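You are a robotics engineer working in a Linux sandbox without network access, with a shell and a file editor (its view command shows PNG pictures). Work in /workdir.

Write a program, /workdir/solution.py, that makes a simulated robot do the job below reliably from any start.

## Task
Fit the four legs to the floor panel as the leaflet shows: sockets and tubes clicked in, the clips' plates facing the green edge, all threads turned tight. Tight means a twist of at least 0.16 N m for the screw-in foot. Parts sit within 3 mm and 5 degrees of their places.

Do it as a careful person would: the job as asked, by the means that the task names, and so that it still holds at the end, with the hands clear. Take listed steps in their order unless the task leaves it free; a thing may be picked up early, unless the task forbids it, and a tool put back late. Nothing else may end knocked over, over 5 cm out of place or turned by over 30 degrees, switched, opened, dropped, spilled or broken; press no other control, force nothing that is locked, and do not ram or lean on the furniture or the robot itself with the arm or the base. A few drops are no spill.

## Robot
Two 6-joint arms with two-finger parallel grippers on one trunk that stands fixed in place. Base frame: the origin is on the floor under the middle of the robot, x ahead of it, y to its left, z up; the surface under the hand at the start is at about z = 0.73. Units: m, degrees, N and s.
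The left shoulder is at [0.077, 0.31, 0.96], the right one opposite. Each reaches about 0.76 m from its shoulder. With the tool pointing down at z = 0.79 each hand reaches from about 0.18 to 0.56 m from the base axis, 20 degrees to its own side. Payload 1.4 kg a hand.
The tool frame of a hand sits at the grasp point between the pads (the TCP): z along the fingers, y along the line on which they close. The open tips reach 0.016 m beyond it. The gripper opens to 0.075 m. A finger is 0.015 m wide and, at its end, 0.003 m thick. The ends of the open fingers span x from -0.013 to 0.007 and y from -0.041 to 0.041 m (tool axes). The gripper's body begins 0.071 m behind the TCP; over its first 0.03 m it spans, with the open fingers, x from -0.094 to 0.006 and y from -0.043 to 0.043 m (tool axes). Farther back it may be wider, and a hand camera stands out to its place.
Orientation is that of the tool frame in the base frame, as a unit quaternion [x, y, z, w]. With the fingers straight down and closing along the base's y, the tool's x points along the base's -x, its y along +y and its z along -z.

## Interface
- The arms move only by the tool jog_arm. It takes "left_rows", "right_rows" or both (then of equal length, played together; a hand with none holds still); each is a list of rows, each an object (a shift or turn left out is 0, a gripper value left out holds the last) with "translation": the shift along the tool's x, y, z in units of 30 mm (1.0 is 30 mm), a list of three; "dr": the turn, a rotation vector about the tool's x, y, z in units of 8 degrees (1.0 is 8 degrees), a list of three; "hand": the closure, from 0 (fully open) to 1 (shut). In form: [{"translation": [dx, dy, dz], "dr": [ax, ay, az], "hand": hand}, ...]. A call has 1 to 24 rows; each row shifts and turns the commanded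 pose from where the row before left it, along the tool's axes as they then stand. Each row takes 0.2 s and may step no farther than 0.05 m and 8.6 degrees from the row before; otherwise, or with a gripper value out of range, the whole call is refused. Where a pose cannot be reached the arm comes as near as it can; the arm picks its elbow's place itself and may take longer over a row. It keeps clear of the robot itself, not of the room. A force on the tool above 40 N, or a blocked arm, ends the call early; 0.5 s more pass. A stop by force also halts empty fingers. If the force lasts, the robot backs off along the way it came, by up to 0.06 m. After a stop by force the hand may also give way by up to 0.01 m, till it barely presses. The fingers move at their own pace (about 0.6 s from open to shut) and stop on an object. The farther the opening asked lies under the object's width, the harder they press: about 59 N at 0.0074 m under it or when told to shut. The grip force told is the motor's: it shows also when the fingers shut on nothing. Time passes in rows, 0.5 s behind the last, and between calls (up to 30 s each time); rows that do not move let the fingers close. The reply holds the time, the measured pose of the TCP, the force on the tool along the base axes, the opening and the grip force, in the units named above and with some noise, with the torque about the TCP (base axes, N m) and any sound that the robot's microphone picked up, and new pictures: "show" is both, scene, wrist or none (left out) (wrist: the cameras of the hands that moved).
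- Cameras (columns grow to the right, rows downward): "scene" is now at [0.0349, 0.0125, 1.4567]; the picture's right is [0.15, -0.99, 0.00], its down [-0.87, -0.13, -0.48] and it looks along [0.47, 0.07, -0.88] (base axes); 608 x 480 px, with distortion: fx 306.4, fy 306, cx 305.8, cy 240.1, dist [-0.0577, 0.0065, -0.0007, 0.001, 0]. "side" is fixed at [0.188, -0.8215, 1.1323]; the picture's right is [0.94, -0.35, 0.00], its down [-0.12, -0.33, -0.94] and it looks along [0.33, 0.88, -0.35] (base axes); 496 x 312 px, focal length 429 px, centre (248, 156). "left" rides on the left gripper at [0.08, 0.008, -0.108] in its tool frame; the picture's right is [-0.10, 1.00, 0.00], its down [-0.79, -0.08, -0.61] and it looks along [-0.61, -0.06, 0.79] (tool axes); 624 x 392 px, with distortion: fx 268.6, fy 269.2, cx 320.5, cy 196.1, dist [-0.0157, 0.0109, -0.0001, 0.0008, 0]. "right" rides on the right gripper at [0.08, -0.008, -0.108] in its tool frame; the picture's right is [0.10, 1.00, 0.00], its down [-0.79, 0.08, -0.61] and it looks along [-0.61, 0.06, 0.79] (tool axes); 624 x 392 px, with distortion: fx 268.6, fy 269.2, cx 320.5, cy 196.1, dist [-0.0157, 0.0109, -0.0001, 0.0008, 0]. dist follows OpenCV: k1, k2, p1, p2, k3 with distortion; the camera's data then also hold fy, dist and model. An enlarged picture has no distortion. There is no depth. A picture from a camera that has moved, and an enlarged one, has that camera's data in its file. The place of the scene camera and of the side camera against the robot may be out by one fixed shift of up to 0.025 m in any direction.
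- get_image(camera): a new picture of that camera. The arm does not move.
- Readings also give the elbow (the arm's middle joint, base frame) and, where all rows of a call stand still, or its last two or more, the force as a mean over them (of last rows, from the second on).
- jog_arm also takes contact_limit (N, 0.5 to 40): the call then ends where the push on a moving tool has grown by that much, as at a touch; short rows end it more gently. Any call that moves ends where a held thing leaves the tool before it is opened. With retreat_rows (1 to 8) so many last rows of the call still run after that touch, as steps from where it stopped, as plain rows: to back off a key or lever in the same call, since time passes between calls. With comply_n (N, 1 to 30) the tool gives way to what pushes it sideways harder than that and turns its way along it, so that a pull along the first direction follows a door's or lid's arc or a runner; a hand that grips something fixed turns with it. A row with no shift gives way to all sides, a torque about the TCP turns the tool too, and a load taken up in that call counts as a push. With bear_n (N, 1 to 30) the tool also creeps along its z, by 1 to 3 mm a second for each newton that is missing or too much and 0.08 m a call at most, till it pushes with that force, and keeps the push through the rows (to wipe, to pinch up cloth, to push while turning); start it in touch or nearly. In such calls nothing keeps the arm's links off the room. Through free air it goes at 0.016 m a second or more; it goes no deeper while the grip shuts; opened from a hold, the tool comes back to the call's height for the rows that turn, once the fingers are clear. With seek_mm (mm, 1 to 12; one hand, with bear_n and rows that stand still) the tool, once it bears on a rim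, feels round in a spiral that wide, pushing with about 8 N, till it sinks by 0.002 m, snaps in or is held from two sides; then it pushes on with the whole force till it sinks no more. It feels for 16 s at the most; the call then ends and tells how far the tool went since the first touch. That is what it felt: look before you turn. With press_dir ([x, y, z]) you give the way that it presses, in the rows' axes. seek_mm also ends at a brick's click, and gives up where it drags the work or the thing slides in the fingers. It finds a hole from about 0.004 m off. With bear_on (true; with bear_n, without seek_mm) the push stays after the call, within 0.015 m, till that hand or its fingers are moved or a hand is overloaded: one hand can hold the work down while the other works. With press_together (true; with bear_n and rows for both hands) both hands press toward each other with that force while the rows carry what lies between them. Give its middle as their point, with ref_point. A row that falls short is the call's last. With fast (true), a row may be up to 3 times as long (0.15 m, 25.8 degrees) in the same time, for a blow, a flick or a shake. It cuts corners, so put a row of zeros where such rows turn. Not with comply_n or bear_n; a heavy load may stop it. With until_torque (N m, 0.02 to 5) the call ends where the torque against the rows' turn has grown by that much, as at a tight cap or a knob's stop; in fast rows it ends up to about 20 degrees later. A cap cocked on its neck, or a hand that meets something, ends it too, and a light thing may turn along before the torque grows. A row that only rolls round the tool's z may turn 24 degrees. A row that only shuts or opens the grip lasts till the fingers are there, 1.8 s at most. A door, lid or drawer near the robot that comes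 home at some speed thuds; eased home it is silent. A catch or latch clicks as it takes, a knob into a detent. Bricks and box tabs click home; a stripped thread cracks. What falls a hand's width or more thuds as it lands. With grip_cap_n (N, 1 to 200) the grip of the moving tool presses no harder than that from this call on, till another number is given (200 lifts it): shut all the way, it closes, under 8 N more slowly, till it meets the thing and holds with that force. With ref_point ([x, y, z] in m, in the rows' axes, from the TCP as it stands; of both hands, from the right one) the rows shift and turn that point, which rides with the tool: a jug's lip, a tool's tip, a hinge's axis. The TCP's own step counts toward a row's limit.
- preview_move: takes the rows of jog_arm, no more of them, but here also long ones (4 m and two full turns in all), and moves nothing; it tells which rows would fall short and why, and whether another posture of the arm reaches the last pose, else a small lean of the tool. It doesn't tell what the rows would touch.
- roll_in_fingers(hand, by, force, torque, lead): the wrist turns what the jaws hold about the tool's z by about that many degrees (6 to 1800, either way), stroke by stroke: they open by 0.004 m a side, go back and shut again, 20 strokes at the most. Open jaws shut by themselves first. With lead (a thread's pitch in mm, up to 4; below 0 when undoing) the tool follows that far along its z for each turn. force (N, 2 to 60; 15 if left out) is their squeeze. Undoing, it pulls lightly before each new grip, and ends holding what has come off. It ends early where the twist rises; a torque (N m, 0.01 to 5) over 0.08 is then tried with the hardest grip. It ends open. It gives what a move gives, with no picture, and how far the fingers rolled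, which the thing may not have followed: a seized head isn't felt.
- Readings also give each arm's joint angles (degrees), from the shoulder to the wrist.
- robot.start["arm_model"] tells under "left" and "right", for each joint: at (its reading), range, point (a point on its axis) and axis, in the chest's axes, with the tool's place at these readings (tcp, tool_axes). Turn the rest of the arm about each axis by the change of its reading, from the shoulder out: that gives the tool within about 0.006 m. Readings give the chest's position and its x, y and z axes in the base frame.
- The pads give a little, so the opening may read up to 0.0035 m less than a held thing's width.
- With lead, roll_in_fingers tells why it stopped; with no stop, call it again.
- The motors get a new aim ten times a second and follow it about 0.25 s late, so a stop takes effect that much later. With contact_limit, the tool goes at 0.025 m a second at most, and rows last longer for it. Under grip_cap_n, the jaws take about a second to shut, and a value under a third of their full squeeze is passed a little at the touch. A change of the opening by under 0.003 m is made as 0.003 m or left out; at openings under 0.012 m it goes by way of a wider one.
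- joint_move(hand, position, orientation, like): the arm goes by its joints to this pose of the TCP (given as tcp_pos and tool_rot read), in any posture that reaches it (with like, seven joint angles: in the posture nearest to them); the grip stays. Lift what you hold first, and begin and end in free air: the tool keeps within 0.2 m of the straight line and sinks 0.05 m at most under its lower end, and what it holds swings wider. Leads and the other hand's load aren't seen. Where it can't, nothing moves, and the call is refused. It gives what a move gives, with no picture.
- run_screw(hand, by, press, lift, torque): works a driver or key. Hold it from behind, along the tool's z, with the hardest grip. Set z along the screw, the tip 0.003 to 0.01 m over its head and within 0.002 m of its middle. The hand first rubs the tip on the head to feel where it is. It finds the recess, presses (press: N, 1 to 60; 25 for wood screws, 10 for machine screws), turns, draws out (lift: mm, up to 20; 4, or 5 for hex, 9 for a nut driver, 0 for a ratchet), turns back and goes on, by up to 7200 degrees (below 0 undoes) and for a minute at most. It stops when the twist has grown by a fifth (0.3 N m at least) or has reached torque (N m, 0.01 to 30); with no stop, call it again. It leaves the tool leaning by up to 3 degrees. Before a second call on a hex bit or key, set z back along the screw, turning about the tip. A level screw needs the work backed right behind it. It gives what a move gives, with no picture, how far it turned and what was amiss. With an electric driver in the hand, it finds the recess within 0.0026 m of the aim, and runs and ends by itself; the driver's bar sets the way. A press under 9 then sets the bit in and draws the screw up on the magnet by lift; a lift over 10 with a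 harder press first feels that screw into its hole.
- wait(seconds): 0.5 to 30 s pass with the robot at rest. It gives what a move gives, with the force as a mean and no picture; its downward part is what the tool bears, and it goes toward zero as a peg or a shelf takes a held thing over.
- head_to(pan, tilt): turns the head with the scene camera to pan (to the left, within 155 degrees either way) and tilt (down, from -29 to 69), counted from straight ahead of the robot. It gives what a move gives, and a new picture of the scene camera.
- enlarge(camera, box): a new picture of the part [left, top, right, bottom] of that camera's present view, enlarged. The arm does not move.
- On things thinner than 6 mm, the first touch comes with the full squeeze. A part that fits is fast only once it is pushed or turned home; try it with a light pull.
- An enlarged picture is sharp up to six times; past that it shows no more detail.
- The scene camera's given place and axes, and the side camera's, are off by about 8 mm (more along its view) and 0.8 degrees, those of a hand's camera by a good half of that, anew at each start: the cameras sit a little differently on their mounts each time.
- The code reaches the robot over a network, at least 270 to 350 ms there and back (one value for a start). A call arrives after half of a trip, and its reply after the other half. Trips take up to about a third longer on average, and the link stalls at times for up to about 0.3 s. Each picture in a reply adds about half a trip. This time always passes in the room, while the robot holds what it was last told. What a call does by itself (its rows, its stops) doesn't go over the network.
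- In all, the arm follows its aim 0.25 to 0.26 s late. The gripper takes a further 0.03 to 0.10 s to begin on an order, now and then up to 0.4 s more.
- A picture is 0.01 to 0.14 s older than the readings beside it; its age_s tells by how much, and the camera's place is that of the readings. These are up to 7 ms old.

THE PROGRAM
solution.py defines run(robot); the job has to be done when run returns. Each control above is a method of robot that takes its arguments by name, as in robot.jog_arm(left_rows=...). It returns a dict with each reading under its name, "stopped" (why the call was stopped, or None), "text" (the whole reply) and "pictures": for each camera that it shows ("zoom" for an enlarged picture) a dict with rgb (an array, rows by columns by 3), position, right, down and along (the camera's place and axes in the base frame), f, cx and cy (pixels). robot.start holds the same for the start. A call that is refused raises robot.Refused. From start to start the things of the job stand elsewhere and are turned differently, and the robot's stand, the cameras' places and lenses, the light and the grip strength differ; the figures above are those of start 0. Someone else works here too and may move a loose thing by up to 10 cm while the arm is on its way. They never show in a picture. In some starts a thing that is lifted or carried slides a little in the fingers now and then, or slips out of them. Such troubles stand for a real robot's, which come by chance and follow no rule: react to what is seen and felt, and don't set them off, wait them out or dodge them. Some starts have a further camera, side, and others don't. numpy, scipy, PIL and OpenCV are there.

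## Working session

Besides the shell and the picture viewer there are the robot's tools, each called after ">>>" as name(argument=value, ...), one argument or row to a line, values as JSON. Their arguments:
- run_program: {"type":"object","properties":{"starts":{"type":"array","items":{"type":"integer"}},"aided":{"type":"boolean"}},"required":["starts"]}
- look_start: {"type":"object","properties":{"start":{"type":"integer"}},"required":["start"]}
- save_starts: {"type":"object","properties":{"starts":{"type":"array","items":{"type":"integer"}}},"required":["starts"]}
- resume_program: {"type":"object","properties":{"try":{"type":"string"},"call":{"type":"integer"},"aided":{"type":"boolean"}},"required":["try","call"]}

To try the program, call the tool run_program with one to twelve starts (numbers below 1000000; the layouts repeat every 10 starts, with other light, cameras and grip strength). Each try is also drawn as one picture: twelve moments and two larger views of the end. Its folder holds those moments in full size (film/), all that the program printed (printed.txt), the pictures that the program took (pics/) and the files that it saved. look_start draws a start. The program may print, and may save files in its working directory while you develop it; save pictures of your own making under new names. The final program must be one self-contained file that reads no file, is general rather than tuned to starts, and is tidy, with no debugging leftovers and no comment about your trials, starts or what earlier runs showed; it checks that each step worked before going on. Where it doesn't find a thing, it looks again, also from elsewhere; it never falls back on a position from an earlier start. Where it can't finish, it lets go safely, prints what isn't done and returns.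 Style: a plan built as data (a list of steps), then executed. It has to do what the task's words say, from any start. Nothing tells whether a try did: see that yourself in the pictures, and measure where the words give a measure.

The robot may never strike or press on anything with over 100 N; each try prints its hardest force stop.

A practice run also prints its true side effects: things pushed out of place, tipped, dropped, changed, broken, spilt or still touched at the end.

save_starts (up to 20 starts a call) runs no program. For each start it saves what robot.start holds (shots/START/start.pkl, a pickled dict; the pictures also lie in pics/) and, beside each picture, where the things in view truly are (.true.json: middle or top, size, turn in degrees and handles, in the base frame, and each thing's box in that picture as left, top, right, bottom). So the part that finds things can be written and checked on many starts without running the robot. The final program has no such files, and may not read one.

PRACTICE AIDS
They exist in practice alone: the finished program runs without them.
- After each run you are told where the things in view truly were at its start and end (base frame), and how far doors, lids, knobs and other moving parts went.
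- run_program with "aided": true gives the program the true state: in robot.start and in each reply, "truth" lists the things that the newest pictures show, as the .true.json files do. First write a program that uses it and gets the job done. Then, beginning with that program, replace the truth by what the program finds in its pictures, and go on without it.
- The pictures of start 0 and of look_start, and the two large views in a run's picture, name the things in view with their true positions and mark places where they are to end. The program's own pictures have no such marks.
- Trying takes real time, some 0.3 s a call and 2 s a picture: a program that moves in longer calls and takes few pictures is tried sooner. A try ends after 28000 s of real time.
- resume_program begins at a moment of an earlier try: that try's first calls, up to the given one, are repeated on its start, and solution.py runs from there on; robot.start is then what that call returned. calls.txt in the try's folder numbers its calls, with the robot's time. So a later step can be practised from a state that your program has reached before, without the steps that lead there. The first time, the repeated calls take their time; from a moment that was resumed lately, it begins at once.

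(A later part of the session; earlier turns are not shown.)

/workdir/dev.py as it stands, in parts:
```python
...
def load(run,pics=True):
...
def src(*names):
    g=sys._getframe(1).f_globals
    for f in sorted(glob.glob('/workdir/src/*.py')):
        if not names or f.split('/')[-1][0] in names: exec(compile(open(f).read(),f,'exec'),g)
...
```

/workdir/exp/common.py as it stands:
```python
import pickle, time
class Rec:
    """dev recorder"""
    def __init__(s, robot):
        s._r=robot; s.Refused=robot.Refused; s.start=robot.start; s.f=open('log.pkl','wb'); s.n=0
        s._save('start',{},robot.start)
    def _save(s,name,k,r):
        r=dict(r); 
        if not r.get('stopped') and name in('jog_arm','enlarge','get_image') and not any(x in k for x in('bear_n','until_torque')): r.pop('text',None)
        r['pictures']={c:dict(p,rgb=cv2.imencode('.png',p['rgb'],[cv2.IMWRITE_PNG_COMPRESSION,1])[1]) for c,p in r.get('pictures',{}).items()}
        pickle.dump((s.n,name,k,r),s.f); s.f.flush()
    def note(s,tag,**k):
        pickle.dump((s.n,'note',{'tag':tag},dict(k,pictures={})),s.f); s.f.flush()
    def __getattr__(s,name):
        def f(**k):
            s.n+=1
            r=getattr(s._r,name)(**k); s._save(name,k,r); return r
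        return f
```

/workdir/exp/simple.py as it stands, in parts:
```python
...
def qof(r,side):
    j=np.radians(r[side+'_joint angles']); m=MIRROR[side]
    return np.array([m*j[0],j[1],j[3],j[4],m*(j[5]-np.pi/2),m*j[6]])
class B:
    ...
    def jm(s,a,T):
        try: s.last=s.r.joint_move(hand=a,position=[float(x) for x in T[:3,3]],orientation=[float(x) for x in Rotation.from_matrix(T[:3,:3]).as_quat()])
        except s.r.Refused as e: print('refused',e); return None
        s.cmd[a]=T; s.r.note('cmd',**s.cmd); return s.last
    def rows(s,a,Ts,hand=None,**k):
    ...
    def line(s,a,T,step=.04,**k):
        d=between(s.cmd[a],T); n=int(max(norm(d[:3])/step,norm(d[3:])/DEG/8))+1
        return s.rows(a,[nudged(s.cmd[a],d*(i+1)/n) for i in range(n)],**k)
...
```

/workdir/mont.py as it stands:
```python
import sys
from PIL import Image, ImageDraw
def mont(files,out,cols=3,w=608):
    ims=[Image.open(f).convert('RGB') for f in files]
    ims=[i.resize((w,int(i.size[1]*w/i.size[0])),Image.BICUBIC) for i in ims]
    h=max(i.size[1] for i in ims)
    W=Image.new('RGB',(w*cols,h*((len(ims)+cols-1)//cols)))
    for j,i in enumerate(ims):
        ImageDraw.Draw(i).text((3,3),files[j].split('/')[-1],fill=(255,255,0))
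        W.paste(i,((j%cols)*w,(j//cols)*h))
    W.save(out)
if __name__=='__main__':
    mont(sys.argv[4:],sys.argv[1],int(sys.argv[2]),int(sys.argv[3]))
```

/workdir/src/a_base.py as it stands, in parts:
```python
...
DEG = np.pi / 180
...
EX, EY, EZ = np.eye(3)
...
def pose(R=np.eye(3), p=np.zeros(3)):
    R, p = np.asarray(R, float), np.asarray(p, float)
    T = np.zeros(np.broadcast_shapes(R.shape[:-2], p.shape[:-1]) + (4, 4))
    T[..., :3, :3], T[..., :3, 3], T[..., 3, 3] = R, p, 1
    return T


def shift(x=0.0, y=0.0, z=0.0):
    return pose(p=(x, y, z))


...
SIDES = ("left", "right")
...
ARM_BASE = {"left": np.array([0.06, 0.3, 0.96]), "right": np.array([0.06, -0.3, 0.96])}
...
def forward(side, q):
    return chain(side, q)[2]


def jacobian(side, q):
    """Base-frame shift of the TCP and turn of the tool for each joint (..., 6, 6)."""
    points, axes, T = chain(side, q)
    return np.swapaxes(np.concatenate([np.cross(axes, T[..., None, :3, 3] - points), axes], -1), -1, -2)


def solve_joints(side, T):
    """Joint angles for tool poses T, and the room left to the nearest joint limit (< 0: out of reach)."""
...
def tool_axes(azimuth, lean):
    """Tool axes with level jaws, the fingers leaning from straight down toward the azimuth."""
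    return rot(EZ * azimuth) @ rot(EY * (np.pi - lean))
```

View /workdir/v/a.png

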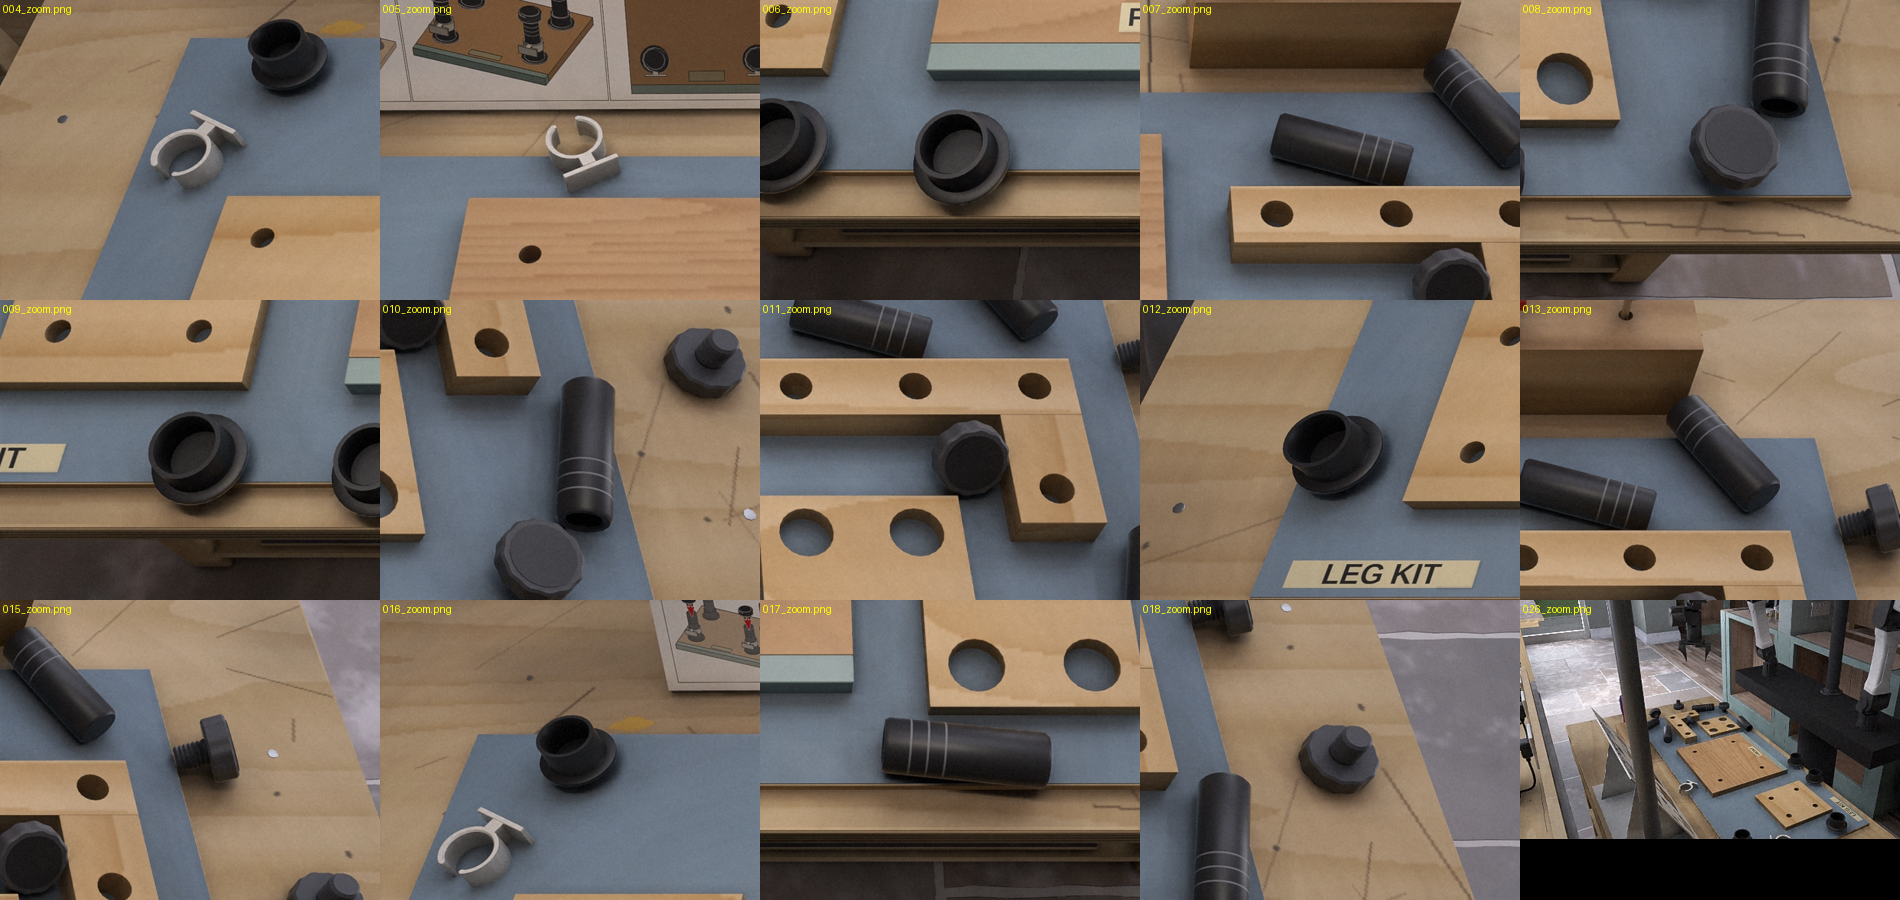

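```bash
cd /workdir && cat cal4.py; python -c "
from dev import *
L=load('007_start6',False)
for n,nm,k,r in L[20:40]:
    if nm in('jog_arm','joint_move'):
        print(n,nm,{a:b for a,b in r.items() if a not in('pictures','truth','text')}); 
        for c,p in r['pictures'].items(): print(c,{a:b for a,b in p.items() if a!='rgb'})
" | cut -c1-1200 | head -8; python mont.py v/a.png 3 624 runs/007_start6/pics/{020_right,023_zoom,027_zoom,030_right,032_zoom,031_zoom}.png
```

```text
from cal1 import *
out=pickle.load(open('cal2.pkl','rb'))
M=np.array([0,1.47,.98,.47,.4,1.0])
def grav(side,q):
    P,A,T=chain(side,q); C=np.stack([P[:,1],(P[:,1]+P[:,2])/2,(P[:,2]+P[:,3])/2,P[:,4],P[:,4]+.04*A[:,5],P[:,4]+.09*A[:,5]],1)
    return np.stack([(np.cross(C[:,j:]-P[:,j,None],-9.8*EZ)*M[j:,None]*A[:,j,None]).sum((1,2)) for j in range(6)],1)
for s in (0,1,2):
  for side in SIDES:
    D=[o for o in out if o['s']==s and o['side']==side and len(o['m'][0])>130 and o['e']<.3]
    q=np.array([qof(o['r'],side) for o in D]); Tt=np.array([o['O']@o['T'] for o in D]); T0=np.array([o['O']@o['T0'] for o in D])
    X=inverse(forward(side,q))@T0; X0=X[0]; X0=nudged(X0,between(X0,X).mean(0))
    q=solve_joints(side,T0@inverse(X0))[0]; G=grav(side,q)
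    dq=np.diff(q,axis=0,prepend=q[:1])
    d=between(T0@inverse(X0),Tt@inverse(X0)); print('---',s,side,len(D),'tcp err mean',(d.mean(0)*np.r_[[1e3]*3,[1/DEG]*3]).round(1),'sd',(d.std(0)*np.r_[[1e3]*3,[1/DEG]*3]).round(1))


    for name,use in(('base',[0,0,0]),('+grav',[1,0,0]),('+dir',[0,1,0]),('+brot',[0,0,1]),('grav+dir',[1,1,0])):
        def res(x):
            qq=q+x[6:12]+use[0]*x[18:24]*(G-G.mean(0))+use[1]*x[24:30]*np.tanh(dq/DEG)+use[0]*x[30:36]*np.tanh(G/.05)*[0,0,0,1,1,1]
            T=pose(rot(x[15:18]*use[2]),x[12:15])@forward(side,qq)@nudged(X0,x[:6])
            return np.r_[(between(T,Tt)*np.r_[[1e3]*3,[3/DEG]*3]).ravel(),.3*x[:3]/.005,.3*x[3:6]/DEG/.5,.3*x[6:]/DEG/3]
        r=least_squares(res,np.zeros(36),loss='soft_l1'); E=r.fun[:-36].reshape(-1,6)/[1,1,1,3,3,3]; x=r.x
        print(name.ljust(9),'res',(E.std(0)).round(2),*(['cam',(x[:3]*1e3).round(1),(x[3:6]/DEG).round(1),'off',(x[6:12]/DEG).round(1),(x[12:15]*1e3).round(1)] if name=='base' else []),*([(x[19:23]/DEG).round(2),(x[33:36]/DEG).round(2)] if use[0] else []),*([(x[24:30]/DEG).round(2)] if use[1] else []),*([(x[15:18]/DEG).round(2)] if use[2] else []))
18 joint_move {'stopped': None, 'time': 13.5, 'left_tcp_pos': [0.108, 0.5768, 0.9938], 'left_tool_rot': [-0.638, 0.766, 0.053, 0.058], 'left_wrist_force': [0.6, 0.5, -1.4], 'left_torque': [0.05, 0.0, -0.04], 'left_width': 0.075, 'left_gripper_force': 0.0, 'left_joint angles': [-79.9, 3.2, 0.0, 97.3, 70.5, 90.3, -0.4], 'left_elbow': [0.0659, 0.334, 1.2239], 'right_tcp_pos': [0.3782, -0.3581, 0.9704], 'right_tool_rot': [0.184, 0.982, 0.0, 0.047], 'right_wrist_force': [-6.6, -0.3, -3.1], 'right_torque': [0.07, -0.1, 0.07], 'right_width': 0.075, 'right_gripper_force': 0.1, 'right_joint angles': [-11.7, 15.8, 0.0, 88.1, 70.8, 89.9, 9.6], 'right_elbow':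 [0.1499, -0.3189, 1.2139], 'chest position': [0.0, 0.0001, 0.9602], 'chest axes': [[1.0, 0.0001, 0.0], [-0.0001, 1.0, 0.0], [0.0, 0.0, 1.0]], 'head pan, tilt': [0.1, 57.9]}
19 jog_arm {'stopped': None, 'time': 15.1, 'left_tcp_pos': [0.1081, 0.5768, 0.9939], 'left_tool_rot': [-0.638, 0.766, 0.053, 0.059], 'left_wrist_force': [0.1, 1.0, -1.1], 'left_mean force': [0.01, 0.87, -1.62], 'left_torque': [0.07, -0.02, -0.03], 'left_width': 0.075, 'left_gripper_force': 0.0, 'left_joint angles': [-79.9, 3.2, 0.0, 97.3, 70.5, 90.3, -0.4], 'left_elbow': [0.0659, 0.334, 1.2239], 'right_tcp_pos': [0.3785, -0.3583, 0.9707], 'right_tool_rot': [0.188, 0.981, -0.002, 0.047], 'right_wrist_force': [-5.3, 1.5, -3.1], 'right_mean force': [-5.99, 1.21, -3.03], 'right_torque': [0.04, -0.06, 0.03], 'right_width': 0.075, 'right_gripper_force': 0.2, 'right_joint angles': [-11.6, 15.8, 0.0, 87.9, 70.8, 90.2, 10.0], 'right_elbow': [0.1502, -0.3182, 1.2141], "right joints allow a turn about the tool's z of": [110.0, -130.0], 'chest position': [0.0, 0.0001, 0.9602], 'chest axes': [[1.0, 0.0, 0.0], [0.0, 1.0, 0.0], [0.0, 0.0, 1.0]], 'head pan, tilt': [0.1, 57.9]}
right {'position': array([ 0.2922, -0.3335,  1.0695]), 'right': array([0.2774, 0.9608, 0.0047]), 'down': array([ 0.6991, -0.2052,  0.685 ]), 'along': array([ 0.659 , -0.1867, -0.7285]), 'f': 268.6, 'cx': 320.5, 'cy': 196.1, 'fy': 269.2, 'dist': array([-0.0157,  0.0109, -0.0001,  0.0008,  0.    ]), 'model': 'radial', 'age_s': 0.027}
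22 joint_move {'stopped': None, 'time': 17.8, 'left_tcp_pos': [0.1082, 0.5769, 0.9941], 'left_tool_rot': [-0.638, 0.766, 0.053, 0.059], 'left_wrist_force': [0.5, 0.6, -0.8], 'left_torque': [0.03, -0.01, -0.03], 'left_width': 0.075, 'left_gripper_force': 0.1, 'left_joint angles': [-79.9, 3.2, 0.0, 97.3, 70.5, 90.3, -0.4], 'left_elbow': [0.0659, 0.334, 1.2239], 'right_tcp_pos': [0.3826, -0.3615, 0.9661], 'right_tool_rot': [-0.525, 0.851, -0.001, 0.001], 'right_wrist_force': [6.4, -0.9, 1.3], 'right_torque': [-0.03, -0.02, -0.03], 'right_width': 0.075, 'right_gripper_force': 0.0, 'right_joint angles': [-3.7, 15.4, 0.0, 90.1, 74.3, 90.1, -67.1], 'right_elbow': [0.1499, -0.3061, 1.214], 'chest position': [0.0, 0.0001, 0.9602], 'chest axes': [[1.0, 0.0, 0.0], [0.0, 1.0, 0.0], [0.0, 0.0, 1.0]], 'head pan, tilt': [0.1, 57.9]}
23 jog_arm {'stopped': None, 'time': 19.4, 'left_tcp_pos': [0.1082, 0.5769, 0.9942], 'left_tool_rot': [-0.638, 0.766, 0.053, 0.059], 'left_wrist_force': [0.1, 0.2, -1.1], 'left_mean force': [0.33, 0.86, -1.28], 'left_torque': [0.06, 0.01, -0.05], 'left_width': 0.075, 'left_gripper_force': 0.0, 'left_joint angles': [-79.9, 3.2, 0.0, 97.2, 70.5, 90.3, -0.4], 'left_elbow': [0.0659, 0.334, 1.2239], 'right_tcp_pos': [0.3847, -0.3627, 0.9668], 'right_tool_rot': [-0.553, 0.833, -0.001, 0.001], 'right_wrist_force': [5.0, -1.7, 1.3], 'right_mean force': [5.43, -1.05, 1.27], 'right_torque': [-0.02, -0.05, -0.09], 'right_width': 0.075, 'right_gripper_force': 0.0, 'right_joint angles': [-3.6, 15.3, 0.0, 90.2, 74.3, 90.1, -70.8], 'right_elbow': [0.1489, -0.306, 1.215], "right joints allow a turn about the tool's z of": [200.0, -40.0], 'chest position': [0.0, 0.0001, 0.9602], 'chest axes': [[1.0, 0.0, 0.0], [0.0, 1.0, 0.0], [0.0, 0.0, 1.0]], 'head pan, tilt': [0.1, 57.9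]}
right {'position': array([ 0.361 , -0.4387,  1.0738]), 'right': array([-0.955 ,  0.2964, -0.0045]), 'down': array([0.232 , 0.7567, 0.6112]), 'along': array([ 0.1845,  0.5827, -0.7915]), 'f': 268.6, 'cx': 320.5, 'cy': 196.1, 'fy': 269.2, 'dist': array([-0.0157,  0.0109, -0.0001,  0.0008,  0.    ]), 'model': 'radial', 'age_s': 0.042}
26 joint_move {'stopped': None, 'time': 21.6, 'left_tcp_pos': [0.1083, 0.5772, 0.9943], 'left_tool_rot': [-0.638, 0.766, 0.054, 0.059], 'left_wrist_force': [0.2, 1.0, -1.2], 'left_torque': [0.05, 0.0, -0.03], 'left_width': 0.075, 'left_gripper_force': 0.1, 'left_joint angles': [-79.9, 3.2, 0.0, 97.2, 70.5, 90.3, -0.4], 'left_elbow': [0.0659, 0.334, 1.2239], 'right_tcp_pos': [0.3845, -0.3626, 0.9667], 'right_tool_rot': [-0.553, 0.833, -0.001, 0.001], 'right_wrist_force': [5.3, 0.2, 1.1], 'right_torque': [-0.06, -0.05, -0.06], 'right_width': 0.075, 'right_gripper_force': 0.1, 'right_joint angles': [-3.6, 15.3, 0.0, 90.2, 74.3, 90.1, -70.8], 'right_elbow': [0.1489, -0.306, 1.215], 'chest position': [0.0, 0.0001, 0.9602], 'chest axes': [[1.0, 0.0, 0.0], [0.0, 1.0, 0.0], [0.0, 0.0, 1.0]], 'head pan, tilt': [0.1, 57.9]}
27 jog_arm {'stopped': None, 'time': 23.8, 'left_tcp_pos': [0.1083, 0.5772, 0.9944], 'left_tool_rot': [-0.638, 0.766, 0.054, 0.059], 'left_wrist_force': [0.4, 1.1, -0.8], 'left_mean force': [0.16, 0.95, -1.12], 'left_torque': [0.03, 0.02, -0.02], 'left_width': 0.075, 'left_gripper_force': 0.1, 'left_joint angles': [-79.9, 3.1, 0.0, 97.2, 70.5, 90.3, -0.3], 'left_elbow': [0.0659, 0.334, 1.2239], 'right_tcp_pos': [0.3834, -0.3622, 0.9659], 'right_tool_rot': [-0.554, 0.833, 0.0, -0.002], 'right_wrist_force': [3.5, -0.9, -0.5], 'right_mean force': [4.61, -1.05, 0.92], 'right_torque': [-0.05, -0.03, -0.02], 'right_width': 0.0, 'right_gripper_force':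 42.6, 'right_joint angles': [-3.6, 15.3, 0.0, 90.5, 74.4, 90.2, -70.8], 'right_elbow': [0.1489, -0.306, 1.215], "right joints allow a turn about the tool's z of": [200.0, -40.0], 'chest position': [0.0, 0.0001, 0.9602], 'chest axes': [[1.0, 0.0, 0.0], [0.0, 1.0, 0.0], [0.0, 0.0, 1.0]], 'head pan, tilt': [0.1, 57.9]}
```

View /workdir/v/a.png

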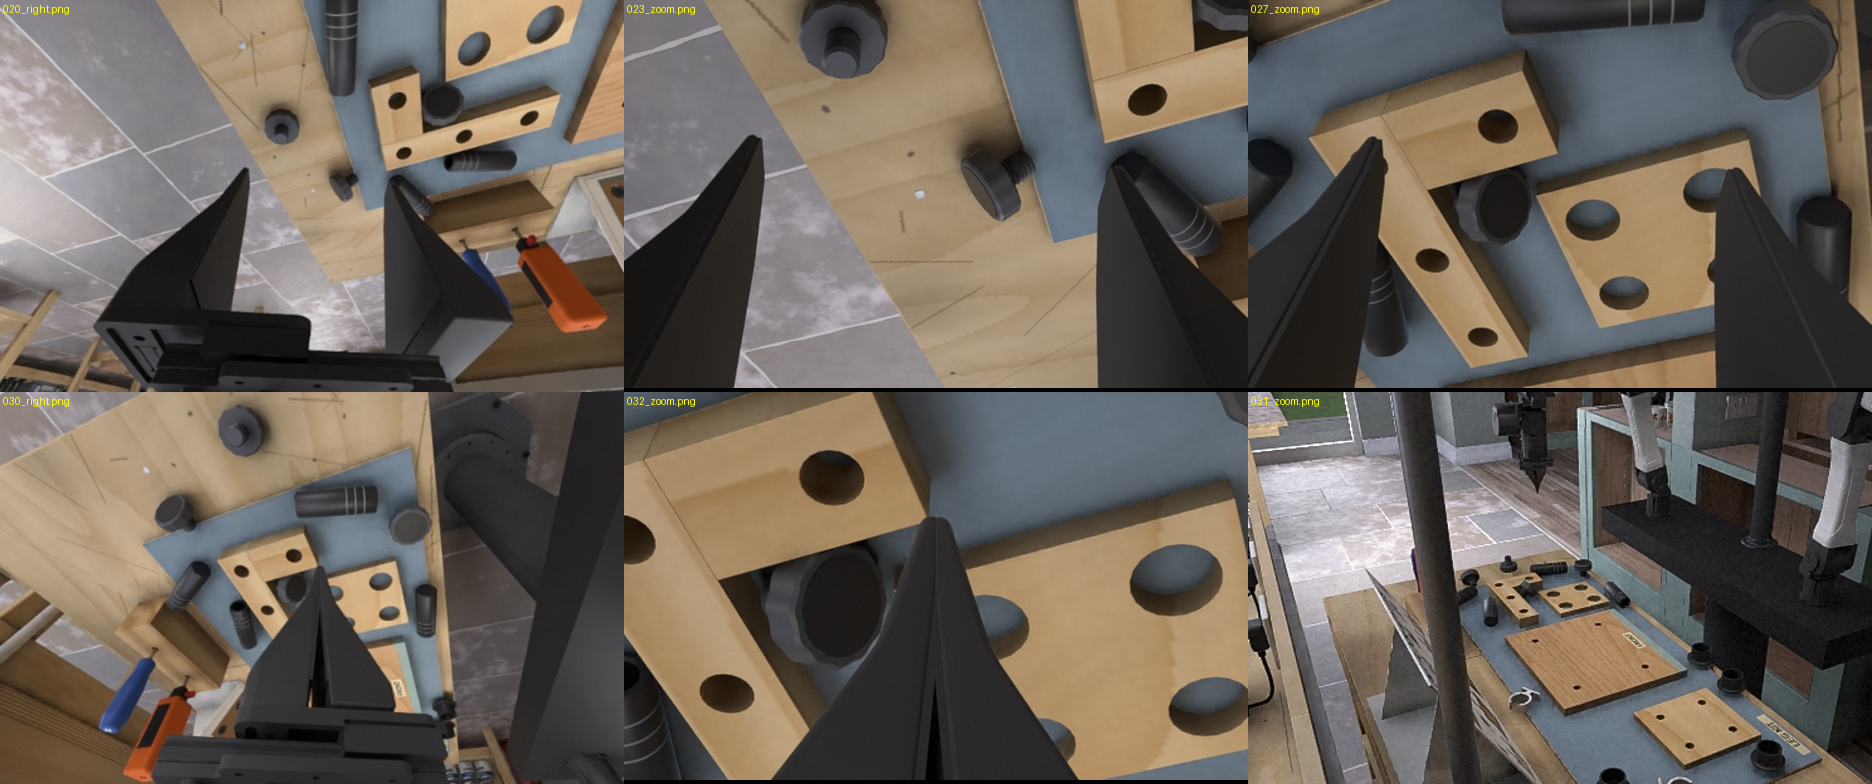

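```bash
cd /workdir && cat > exp/e4.py <<'E'
import os
def run(robot):
    b=B(robot); S=int(os.getcwd().split('start')[-1]); a='right'
    lean={4:0,14:30,24:45}[S]*DEG
    X=np.array([.40,.02,.757]) if lean==0 else np.array([.48,.06,.757]); d=X-ARM_BASE[a]; R=tool_axes(np.arctan2(d[1],d[0]),lean)
    T=pose(R,X+[0,0,.06])
    def show(tag,r,cmd=True):
        q=qof(r,a); qc=solve_joints(a,b.cmd[a])[0]
        print(tag,'t',r['time'],'p',r[a+'_tcp_pos'],'dq',((qc-q)/DEG).round(1),'q',(q/DEG).round(1),'F',r.get(a+'_mean force',r[a+'_wrist_force']),'M',r[a+'_torque'],r['stopped'])
    def down():
        b.jm(a,T); b.rows(a,[T]*4,hand=1)
        r=b.line(a,shift(0,0,-.09)@T,step=.005,contact_limit=6); show('touch',r); print(r['text'][:300])
        return forward(a,qof(r,a))
    b.jm(a,shift(0,0,.1)@T)
    for f in (10,20,30):
        C=down(); b.cmd[a]=C
        r=b.rows(a,[C]*8,bear_n=f,press_dir=(R.T@-EZ).tolist(),show='wrist'); show('bear%d'%f,r); print(r['text'][:400])
        r=b.rows(a,[C]*3); show('after',r)
        b.line(a,shift(0,0,.05)@C)
    C=down(); b.cmd[a]=C
    for i in range(10):
        C=shift(0,0,-.004)@C; r=b.rows(a,[C]*3); show('deep%d'%i,r)
        if r['stopped']: break
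    b.line(a,shift(0,0,.08)@C)
E
cat src/a_base.py exp/common.py exp/simple.py exp/e4.py > solution.py
```

```text
(no output)
```

>>> run_program(
  starts=[4,14,24],
)

```text
start 4: the program crashed; ended at 1 s after 3 calls; force stops 0; side effects: none; picture: runs/008_start4/film.png
truly, at the start (base frame, m): plinth clip middle [0.579, 0.376, 0.748], turned -3.0 degrees; plinth clip middle [0.609, 0.092, 0.748], turned -115.0 degrees; leg socket middle [0.28, 0.289, 0.758], turned 148.0 degrees; leg tube middle [0.439, -0.163, 0.786], turned -69.0 degrees; screw-in foot middle [0.564, -0.216, 0.758], turned 175.0 degrees; leg socket middle [0.504, 0.279, 0.757], turned -49.0 degrees; leg tube middle [0.439, -0.229, 0.755], turned -177.0 degrees; screw-in foot middle [0.301, -0.326, 0.758], turned -169.0 degrees; leg socket middle [0.386, 0.253, 0.758], turned -159.0 degrees; leg tube middle [0.541, -0.152, 0.755], turned 160.0 degrees; screw-in foot middle [0.244, -0.101, 0.758], turned -155.0 degrees; leg socket middle [0.386, 0.496, 0.757], turned -66.0 degrees; leg tube middle [0.604, -0.025, 0.755], turned -155.0 degrees; screw-in foot middle [0.489, -0.447, 0.749], turned 24.0 degrees; unit floor panel middle [0.426, 0.06, 0.748], turned -90.0 degrees; leg kit board middle [0.425, 0.06, 0.747], turned -90.0 degrees
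truly, at the end (base frame, m): plinth clip middle [0.579, 0.376, 0.748], turned -3.0 degrees; plinth clip middle [0.609, 0.092, 0.748], turned -115.0 degrees; leg socket middle [0.28, 0.289, 0.758], turned 148.0 degrees; leg tube middle [0.439, -0.163, 0.786], turned -69.0 degrees; screw-in foot middle [0.564, -0.216, 0.758], turned 175.0 degrees; leg socket middle [0.504, 0.279, 0.757], turned -49.0 degrees; leg tube middle [0.439, -0.229, 0.755], turned -177.0 degrees; screw-in foot middle [0.301, -0.326, 0.758], turned -169.0 degrees; leg socket middle [0.386, 0.253, 0.758], turned -159.0 degrees; leg tube middle [0.541, -0.152, 0.755], turned 160.0 degrees; screw-in foot middle [0.244, -0.101, 0.758], turned -155.0 degrees; leg socket middle [0.386, 0.496, 0.757], turned -66.0 degrees; leg tube middle [0.604, -0.025, 0.755], turned -155.0 degrees; screw-in foot middle [0.489, -0.447, 0.749], turned 24.0 degrees; unit floor panel middle [0.426, 0.06, 0.748], turned -90.0 degrees; leg kit board middle [0.425, 0.06, 0.747], turned -90.0 degrees
refused it found no way there; nothing moved
refused it found no way there; nothing moved
Traceback (most recent call last):
  File "solution.py", line 222, in run
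    C=down(); b.cmd[a]=C
  File "solution.py", line 217, in down
    b.jm(a,T); b.rows(a,[T]*4,hand=1)
               ~~~~~~^^^^^^^^^^^^^^^^
  File "solution.py", line 189, in rows
    s.last=s.r.jog_arm(**{a+'_rows':rows},**k); s.r.note('cmd',**s.cmd)
           ~~~~~~~~~~~^^^^^^^^^^^^^^^^^^^^^^^^
  File "solution.py", line 168, in f
    r=getattr(s._r,name)(**k); s._save(name,k,r); return r
Refused: row 1 steps farther than a row can; nothing moved

start 14: the program crashed; ended at 1 s after 3 calls; force stops 0; side effects: none; picture: runs/008_start14/film.png
truly, at the start (base frame, m): plinth clip middle [0.579, 0.376, 0.748], turned -3.0 degrees; plinth clip middle [0.609, 0.092, 0.748], turned -115.0 degrees; leg socket middle [0.28, 0.289, 0.758], turned 148.0 degrees; leg tube middle [0.439, -0.163, 0.786], turned -69.0 degrees; screw-in foot middle [0.564, -0.216, 0.758], turned 175.0 degrees; leg socket middle [0.504, 0.279, 0.757], turned -49.0 degrees; leg tube middle [0.439, -0.229, 0.755], turned -177.0 degrees; screw-in foot middle [0.301, -0.326, 0.758], turned -169.0 degrees; leg socket middle [0.386, 0.253, 0.758], turned -159.0 degrees; leg tube middle [0.541, -0.152, 0.755], turned 160.0 degrees; screw-in foot middle [0.244, -0.101, 0.758], turned -155.0 degrees; leg socket middle [0.386, 0.496, 0.757], turned -66.0 degrees; leg tube middle [0.604, -0.025, 0.755], turned -155.0 degrees; screw-in foot middle [0.49, -0.447, 0.749], turned 24.0 degrees; unit floor panel middle [0.426, 0.06, 0.748], turned -90.0 degrees; leg kit board middle [0.425, 0.06, 0.747], turned -90.0 degrees
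truly, at the end (base frame, m): plinth clip middle [0.579, 0.376, 0.748], turned -3.0 degrees; plinth clip middle [0.609, 0.092, 0.748], turned -115.0 degrees; leg socket middle [0.28, 0.289, 0.758], turned 148.0 degrees; leg tube middle [0.439, -0.163, 0.786], turned -69.0 degrees; screw-in foot middle [0.564, -0.216, 0.758], turned 175.0 degrees; leg socket middle [0.504, 0.279, 0.757], turned -49.0 degrees; leg tube middle [0.439, -0.229, 0.755], turned -177.0 degrees; screw-in foot middle [0.301, -0.326, 0.758], turned -169.0 degrees; leg socket middle [0.386, 0.253, 0.758], turned -159.0 degrees; leg tube middle [0.541, -0.152, 0.755], turned 160.0 degrees; screw-in foot middle [0.244, -0.101, 0.758], turned -155.0 degrees; leg socket middle [0.386, 0.496, 0.757], turned -66.0 degrees; leg tube middle [0.604, -0.025, 0.755], turned -155.0 degrees; screw-in foot middle [0.49, -0.447, 0.749], turned 24.0 degrees; unit floor panel middle [0.426, 0.06, 0.748], turned -90.0 degrees; leg kit board middle [0.425, 0.06, 0.747], turned -90.0 degrees
refused it found no way there; nothing moved
refused it found no way there; nothing moved
Traceback (most recent call last):
  File "solution.py", line 222, in run
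    C=down(); b.cmd[a]=C
  File "solution.py", line 217, in down
    b.jm(a,T); b.rows(a,[T]*4,hand=1)
               ~~~~~~^^^^^^^^^^^^^^^^
  File "solution.py", line 189, in rows
    s.last=s.r.jog_arm(**{a+'_rows':rows},**k); s.r.note('cmd',**s.cmd)
           ~~~~~~~~~~~^^^^^^^^^^^^^^^^^^^^^^^^
  File "solution.py", line 168, in f
    r=getattr(s._r,name)(**k); s._save(name,k,r); return r
Refused: row 1 steps farther than a row can; nothing moved

start 24: the program ran to its end; ended at 61 s after 33 calls; force stops 0; side effects: none; picture: runs/008_start24/film.png
truly, at the start (base frame, m): plinth clip middle [0.579, 0.376, 0.748], turned -3.0 degrees; plinth clip middle [0.609, 0.092, 0.748], turned -115.0 degrees; leg socket middle [0.28, 0.289, 0.758], turned 148.0 degrees; leg tube middle [0.439, -0.163, 0.786], turned -69.0 degrees; screw-in foot middle [0.564, -0.216, 0.758], turned 175.0 degrees; leg socket middle [0.504, 0.279, 0.757], turned -49.0 degrees; leg tube middle [0.439, -0.229, 0.755], turned -177.0 degrees; screw-in foot middle [0.301, -0.326, 0.758], turned -169.0 degrees; leg socket middle [0.386, 0.253, 0.758], turned -159.0 degrees; leg tube middle [0.541, -0.152, 0.755], turned 160.0 degrees; screw-in foot middle [0.244, -0.101, 0.758], turned -155.0 degrees; leg socket middle [0.386, 0.496, 0.757], turned -66.0 degrees; leg tube middle [0.604, -0.025, 0.755], turned -155.0 degrees; screw-in foot middle [0.489, -0.447, 0.749], turned 24.0 degrees; unit floor panel middle [0.426, 0.06, 0.748], turned -90.0 degrees; leg kit board middle [0.425, 0.06, 0.747], turned -90.0 degrees
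truly, at the end (base frame, m): plinth clip middle [0.579, 0.376, 0.748], turned -3.0 degrees; plinth clip middle [0.609, 0.092, 0.748], turned -115.0 degrees; leg socket middle [0.28, 0.289, 0.758], turned 148.0 degrees; leg tube middle [0.439, -0.163, 0.786], turned -69.0 degrees; screw-in foot middle [0.564, -0.216, 0.758], turned 175.0 degrees; leg socket middle [0.504, 0.279, 0.757], turned -49.0 degrees; leg tube middle [0.44, -0.229, 0.755], turned -177.0 degrees; screw-in foot middle [0.301, -0.326, 0.758], turned -169.0 degrees; leg socket middle [0.386, 0.253, 0.758], turned -159.0 degrees; leg tube middle [0.541, -0.152, 0.755], turned 160.0 degrees; screw-in foot middle [0.244, -0.101, 0.758], turned -155.0 degrees; leg socket middle [0.386, 0.496, 0.757], turned -66.0 degrees; leg tube middle [0.604, -0.025, 0.755], turned -155.0 degrees; screw-in foot middle [0.489, -0.447, 0.749], turned 24.0 degrees; unit floor panel middle [0.426, 0.06, 0.748], turned -90.0 degrees; leg kit board middle [0.425, 0.06, 0.747], turned -90.0 degrees
6 -20.2  -0.1  -0.3] F [-3.62, -3.3, 7.27] M [0.0, 0.03, -0.02] None
STOP stopped in row 15 (right hand): the force on the tool changed by as much as was asked; the commanded pose now lies on the row's line, as far along as the tool got
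touch t 44.6 p [0.4873, 0.0692, 0.7841] dq [-0.2  7.2  0.1 -4.3  0.1  0.4] q [ 40.8  48.6  93.6 -10.2  -0.1  -0.4] F [1.8, 2.8, -0.4] M [-0.02, 0.03, 0.01] stopped in row 15 (right hand): the force on the tool changed by as much as was asked; the commanded pose now lies on the row's line, as far along as the tool got
time: 44.6
left_tcp_pos: [0.3108, 0.1167, 0.9961]
left_tool_rot: [0.007, 1.0, -0.004, -0.001]
left_wrist_force: [0.6, 0.5, 0.6]
left_torque: [-0.03, -0.02, 0.0]
left_width: 0.0749
left_gripper_force: 0.0
left_joint angles: [31.7, 16.6, 0.0, 81.9, 81.3, 89.5, 31.0]
left_elbow: [0.1409, 0.2498, 1.2129
deep0 t 46.1 p [0.4872, 0.0692, 0.7838] dq [-0.   0.5  0.1 -0.5  0.   0. ] q [ 40.8  48.7  93.6 -10.3  -0.1  -0.4] F [-0.58, -0.28, 1.09] M [-0.05, 0.04, 0.01] None
deep1 t 47.5 p [0.4875, 0.0689, 0.7835] dq [-0.   1.   0.1 -1.1  0.   0. ] q [ 40.8  48.7  93.6 -10.3  -0.1  -0.4] F [-0.09, 0.17, 2.24] M [-0.03, 0.04, 0.0] None
deep2 t 49.0 p [0.4881, 0.07, 0.7834] dq [-0.   1.5  0.1 -1.2  0.  -0.1] q [ 40.8  48.8  93.6 -10.8  -0.1  -0.3] F [-0.37, -0.59, 2.45] M [-0.04, 0.09, 0.03] None
deep3 t 50.5 p [0.4901, 0.0717, 0.7829] dq [-0.   1.6  0.  -0.7  0.  -0.1] q [ 40.8  49.2  93.7 -11.9  -0.1  -0.3] F [-1.83, -1.3, 3.27] M [-0.05, 0.1, -0.02] None
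deep4 t 51.9 p [0.4919, 0.0736, 0.7827] dq [-0.   1.9  0.  -0.1  0.  -0.1] q [ 40.8  49.5  93.7 -13.1  -0.1  -0.3] F [-1.83, -1.58, 3.79] M [-0.01, 0.09, -0.03] None
deep5 t 53.4 p [0.4937, 0.0746, 0.7826] dq [-0.   2.2  0.   0.2  0.  -0.1] q [ 40.8  49.8  93.7 -13.9  -0.1  -0.3] F [-2.35, -2.1, 4.72] M [-0.01, 0.01, -0.01] None
deep6 t 54.8 p [0.4962, 0.0772, 0.7823] dq [-0.   2.4 -0.   1.1  0.  -0.1] q [ 40.8  50.2  93.7 -15.4  -0.1  -0.3] F [-3.1, -2.66, 5.13] M [-0.06, 0.06, -0.01] None
deep7 t 56.4 p [0.498, 0.0791, 0.7821] dq [-0.1  2.6 -0.1  1.8  0.  -0.1] q [ 40.9  50.6  93.7 -16.7  -0.1  -0.3] F [-3.55, -2.68, 5.81] M [-0.04, 0.05, 0.01] None
deep8 t 57.8 p [0.5002, 0.0808, 0.7817] dq [-0.1  2.8 -0.   2.4  0.  -0.1] q [ 40.9  51.   93.6 -17.8  -0.1  -0.3] F [-4.27, -3.28, 6.33] M [-0.04, 0.02, 0.0] None
deep9 t 59.3 p [0.502, 0.0821, 0.7817] dq [-0.   3.1  0.1  2.7  0.  -0.1] q [ 40.8  51.3  93.4 -18.6  -0.1  -0.3] F [-4.03, -3.31, 6.4] M [-0.05, 0.04, -0.03] None
```

```bash
cd /workdir && grep -v '^left_\|^right_\|^time' runs/008_start24/printed.txt | cut -c1-330 | head -24; python -c "
from dev import *
L=load('008_start24',False)
for n,nm,k,r in L:
    if 'bear_n' in k: print({a:b for a,b in r.items() if a not in('pictures','truth','text') and not a.startswith('left')}); print(r['text'][-500:]); break
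"
```

```text
STOP stopped in row 14 (right hand): the force on the tool changed by as much as was asked; the commanded pose now lies on the row's line, as far along as the tool got
touch t 8.8 p [0.4844, 0.0686, 0.7837] dq [-0.4  7.4  0.2 -5.3  0.1  0.4] q [41.  48.4 93.5 -9.2 -0.1 -0.4] F [0.2, -0.2, 0.0] M [0.0, -0.01, 0.0] stopped in row 14 (right hand): the force on the tool changed by as much as was asked; the commanded pose now lies on the row's line, as far along as the tool got

bear10 t 11.2 p [0.4953, 0.078, 0.7821] dq [ 0.  -1.9  0.   5.9 -0.  -0. ] q [ 41.   50.3  93.5 -15.1  -0.1  -0.4] F [-2.72, -2.12, 3.84] M [-0.05, 0.07, -0.01] None
after t 12.8 p [0.4955, 0.0782, 0.7821] dq [ 0.  -1.9  0.1  6.  -0.  -0. ] q [ 41.   50.3  93.4 -15.2  -0.1  -0.4] F [-3.94, -3.3, 5.55] M [-0.01, 0.05, -0.01] None
STOP stopped in row 14 (right hand): the force on the tool changed by as much as was asked; the commanded pose now lies on the row's line, as far along as the tool got
touch t 20.6 p [0.4849, 0.0681, 0.784] dq [-0.3  7.4  0.2 -5.4  0.1  0.4] q [40.9 48.4 93.5 -9.1 -0.1 -0.4] F [0.0, 0.1, 0.1] M [-0.03, 0.01, 0.01] stopped in row 14 (right hand): the force on the tool changed by as much as was asked; the commanded pose now lies on the row's line, as far along as the tool got
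bear20 t 23.1 p [0.5059, 0.0868, 0.7813] dq [ 0.  -3.9  1.2 10.3 -0.  -0.1] q [ 40.9  52.3  92.3 -19.4  -0.1  -0.3] F [-3.43, -2.87, 5.01] M [-0.02, 0.06, 0.01] None
after t 24.8 p [0.5067, 0.0873, 0.7813] dq [ 0.  -4.   1.2 10.6 -0.  -0.1] q [ 40.9  52.4  92.3 -19.7  -0.1  -0.3] F [-3.7, -2.96, 7.35] M [-0.03, 0.03, -0.02] None
STOP stopped in row 14 (right hand): the force on the tool changed by as much as was asked; the commanded pose now lies on the row's line, as far along as the tool got
touch t 32.5 p [0.4859, 0.069, 0.7839] dq [-0.3  7.3  0.1 -4.8  0.1  0.4] q [40.9 48.5 93.6 -9.7 -0.1 -0.4] F [0.9, 0.9, 0.2] M [-0.03, -0.03, 0.02] stopped in row 14 (right hand): the force on the tool changed by as much as was asked; the commanded pose now lies on the row's line, as far along as the tool got
bear30 t 35.0 p [0.5062, 0.0865, 0.7816] dq [ 0.  -3.8  1.  10.3 -0.  -0.1] q [ 40.9  52.3  92.6 -20.   -0.1  -0.3] F [-2.82, -2.15, 4.68] M [0.0, 0.02, 0.01] None
after t 36.7 p [0.5066, 0.0869, 0.7816] dq [ 0.  -3.9  1.  10.5 -0.  -0.1] q [ 40.9  52.4  92.6 -20.2  -0.1  -0.3] F [-3.62, -3.3, 7.27] M [0.0, 0.03, -0.02] None
STOP stopped in row 15 (right hand): the force on the tool changed by as much as was asked; the commanded pose now lies on the row's line, as far along as the tool got
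touch t 44.6 p [0.4873, 0.0692, 0.7841] dq [-0.2  7.2  0.1 -4.3  0.1  0.4] q [ 40.8  48.6  93.6 -10.2  -0.1  -0.4] F [1.8, 2.8, -0.4] M [-0.02, 0.03, 0.01] stopped in row 15 (right hand): the force on the tool changed by as much as was asked; the commanded pose now lies on the row's line, as far along as the tool got
deep0 t 46.1 p [0.4872, 0.0692, 0.7838] dq [-0.   0.5  0.1 -0.5  0.   0. ] q [ 40.8  48.7  93.6 -10.3  -0.1  -0.4] F [-0.58, -0.28, 1.09] M [-0.05, 0.04, 0.01] None
deep1 t 47.5 p [0.4875, 0.0689, 0.7835] dq [-0.   1.   0.1 -1.1  0.   0. ] q [ 40.8  48.7  93.6 -10.3  -0.1  -0.4] F [-0.09, 0.17, 2.24] M [-0.03, 0.04, 0.0] None
deep2 t 49.0 p [0.4881, 0.07, 0.7834] dq [-0.   1.5  0.1 -1.2  0.  -0.1] q [ 40.8  48.8  93.6 -10.8  -0.1  -0.3] F [-0.37, -0.59, 2.45] M [-0.04, 0.09, 0.03] None
deep3 t 50.5 p [0.4901, 0.0717, 0.7829] dq [-0.   1.6  0.  -0.7  0.  -0.1] q [ 40.8  49.2  93.7 -11.9  -0.1  -0.3] F [-1.83, -1.3, 3.27] M [-0.05, 0.1, -0.02] None
deep4 t 51.9 p [0.4919, 0.0736, 0.7827] dq [-0.   1.9  0.  -0.1  0.  -0.1] q [ 40.8  49.5  93.7 -13.1  -0.1  -0.3] F [-1.83, -1.58, 3.79] M [-0.01, 0.09, -0.03] None
deep5 t 53.4 p [0.4937, 0.0746, 0.7826] dq [-0.   2.2  0.   0.2  0.  -0.1] q [ 40.8  49.8  93.7 -13.9  -0.1  -0.3] F [-2.35, -2.1, 4.72] M [-0.01, 0.01, -0.01] None
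deep6 t 54.8 p [0.4962, 0.0772, 0.7823] dq [-0.   2.4 -0.   1.1  0.  -0.1] q [ 40.8  50.2  93.7 -15.4  -0.1  -0.3] F [-3.1, -2.66, 5.13] M [-0.06, 0.06, -0.01] None
deep7 t 56.4 p [0.498, 0.0791, 0.7821] dq [-0.1  2.6 -0.1  1.8  0.  -0.1] q [ 40.9  50.6  93.7 -16.7  -0.1  -0.3] F [-3.55, -2.68, 5.81] M [-0.04, 0.05, 0.01] None
deep8 t 57.8 p [0.5002, 0.0808, 0.7817] dq [-0.1  2.8 -0.   2.4  0.  -0.1] q [ 40.9  51.   93.6 -17.8  -0.1  -0.3] F [-4.27, -3.28, 6.33] M [-0.04, 0.02, 0.0] None
{'stopped': None, 'time': 11.2, 'right_tcp_pos': [0.4953, 0.078, 0.7821], 'right_tool_rot': [-0.318, 0.843, 0.151, 0.407], 'right_wrist_force': [-4.4, -3.7, 5.3], 'right_mean force': [-2.72, -2.12, 3.84], 'right_torque': [-0.05, 0.07, -0.01], 'right_width': 0.0, 'right_gripper_force': 39.5, 'right_joint angles': [41.0, 50.3, 0.0, 93.5, -15.1, 89.9, -0.4], 'right_elbow': [0.2281, -0.154, 1.129], "right joints allow a turn about the tool's z of": [120.0, -120.0], 'chest position': [-0.0001, -0.0001, 0.9602], 'chest axes': [[1.0, 0.0, 0.0001], [0.0, 1.0, 0.0], [-0.0001, 0.0, 1.0]], 'head pan, tilt': [3.5, 62.5]}
tool_rot: [-0.318, 0.843, 0.151, 0.407]
right_wrist_force: [-4.4, -3.7, 5.3]
right_mean force: [-2.72, -2.12, 3.84]
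right_torque: [-0.05, 0.07, -0.01]
right_width: 0.0
right_gripper_force: 39.5
right_joint angles: [41.0, 50.3, 0.0, 93.5, -15.1, 89.9, -0.4]
right_elbow: [0.2281, -0.154, 1.129]
right joints allow a turn about the tool's z of: [120.0, -120.0]
chest position: [-0.0001, -0.0001, 0.9602]
chest axes: [[1.0, 0.0, 0.0001], [0.0, 1.0, 0.0], [-0.0001, 0.0, 1.0]]
head pan, tilt: [3.5, 62.5]
```

```bash
cd /workdir && cat > t.py <<'E'
from dev import *; src('a')
exec(open('exp/simple.py').read())
D=[]
for run in('008_start24','004_start0','004_start1','004_start2','007_start6'):
    L=load(run,False); D=[]
    for (n,nm,k,r),(n2,nm2,k2,c) in zip(L,L[1:]):
        if nm=='jog_arm' and nm2=='note' and not r['stopped'] and 'bear_n' not in k:
            for a in SIDES:
                if a+'_rows' in k and a+'_mean force' in r and not any('out of reach' in x for x in r):
                    if run[:3]=='008' and n<23: continue
                    q=solve_joints(a,pose(Rotation.from_quat(r[a+'_tool_rot']).as_matrix(),r[a+'_tcp_pos']))[0]; qc=solve_joints(a,c[a])[0]
                    tau=jacobian(a,q).T@np.r_[r[a+'_mean force'],r[a+'_torque']]
                    if abs(qc-q).max()<4*DEG: D.append(np.r_[qc-q,tau])
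                    if run[:3]=='008': print(((qc-q)/DEG).round(2),tau.round(2))
    D=np.array(D); print(run,len(D))
    for j in range(6):
        A=np.c_[D[:,j],np.ones(len(D))]; s=np.linalg.lstsq(A,D[:,6+j],rcond=None)[0]; print('  j',j+1,s.round(2),'res',(A@s-D[:,6+j]).std().round(3),'sd dq',(D[:,j].std()/DEG).round(2))
E
python t.py
```

```text
[-0.04  0.49  0.08 -0.62 -0.02 -0.  ] [ 0.1  -0.42 -0.1   0.02 -0.03 -0.01]
[ 0.    1.01  0.1  -1.15 -0.03 -0.07] [ 0.11 -1.18 -0.74 -0.29 -0.03  0.01]
[-0.05  1.44  0.08 -1.19 -0.07 -0.07] [-0.09 -1.13 -0.52 -0.15 -0.01 -0.01]
[ 0.    1.65  0.13 -0.71  0.13  0.03] [ 0.1  -1.29 -0.25  0.04 -0.04  0.04]
[-0.06  1.92 -0.    0.03 -0.03 -0.11] [-0.03 -1.59 -0.41 -0.06 -0.01  0.06]
[ 0.02  2.25 -0.01  0.31  0.14  0.03] [-0.04 -2.04 -0.55 -0.14  0.02  0.  ]
[-0.01  2.34  0.11  1.06  0.11 -0.1 ] [-0.   -2.05 -0.31  0.01  0.01  0.  ]
[-0.1   2.59 -0.01  1.79 -0.1  -0.07] [ 0.18 -2.4  -0.47 -0.08 -0.06  0.01]
[-0.09  2.77  0.01  2.41 -0.11 -0.04] [ 0.18 -2.56 -0.37 -0.05 -0.04 -0.  ]
[-0.05  3.07  0.09  2.6  -0.04 -0.06] [ 0.05 -2.62 -0.44 -0.09  0.01  0.01]
008_start24 10
  j 1 [-54.     0.02] res 0.081 sd dq 0.04
  j 2 [-50.05  -0.02] res 0.134 sd dq 0.77
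  j 3 [29.14 -0.44] res 0.165 sd dq 0.05
  j 4 [ 0.98 -0.09] res 0.09 sd dq 1.36
  j 5 [ 6.86 -0.02] res 0.021 sd dq 0.09
  j 6 [-3.17  0.01] res 0.021 sd dq 0.05
004_start0 36
  j 1 [-22.56   0.04] res 0.264 sd dq 0.43
  j 2 [24.3   0.27] res 0.402 sd dq 1.18
  j 3 [-69.68   0.53] res 1.302 sd dq 1.06
  j 4 [65.38  0.4 ] res 1.063 sd dq 0.68
  j 5 [-4.02  0.02] res 0.106 sd dq 0.75
  j 6 [-7.37 -0.  ] res 0.172 sd dq 0.7
004_start1 14
  j 1 [-2.42  0.06] res 0.197 sd dq 0.88
  j 2 [36.76  0.06] res 0.352 sd dq 0.84
  j 3 [-102.51    0.15] res 0.744 sd dq 0.81
  j 4 [23.53  0.9 ] res 1.111 sd dq 1.0
  j 5 [-0.97 -0.  ] res 0.076 sd dq 0.58
  j 6 [-4.25 -0.06] res 0.159 sd dq 0.84
004_start2 37
  j 1 [-14.79   0.  ] res 0.256 sd dq 0.42
  j 2 [26.33  0.11] res 0.364 sd dq 0.94
  j 3 [-88.54   0.06] res 0.645 sd dq 0.95
  j 4 [51.07  0.24] res 0.859 sd dq 0.8
  j 5 [0.01 0.  ] res 0.107 sd dq 0.75
  j 6 [-7.25 -0.02] res 0.144 sd dq 0.64
007_start6 14
  j 1 [-33.92   0.02] res 0.106 sd dq 0.27
  j 2 [23.93  0.18] res 0.293 sd dq 1.16
  j 3 [-137.26   -0.29] res 0.507 sd dq 0.72
  j 4 [-85.11   0.23] res 1.047 sd dq 0.65
  j 5 [-10.62   0.05] res 0.084 sd dq 0.3
  j 6 [ 3.6  -0.06] res 0.058 sd dq 0.36
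```

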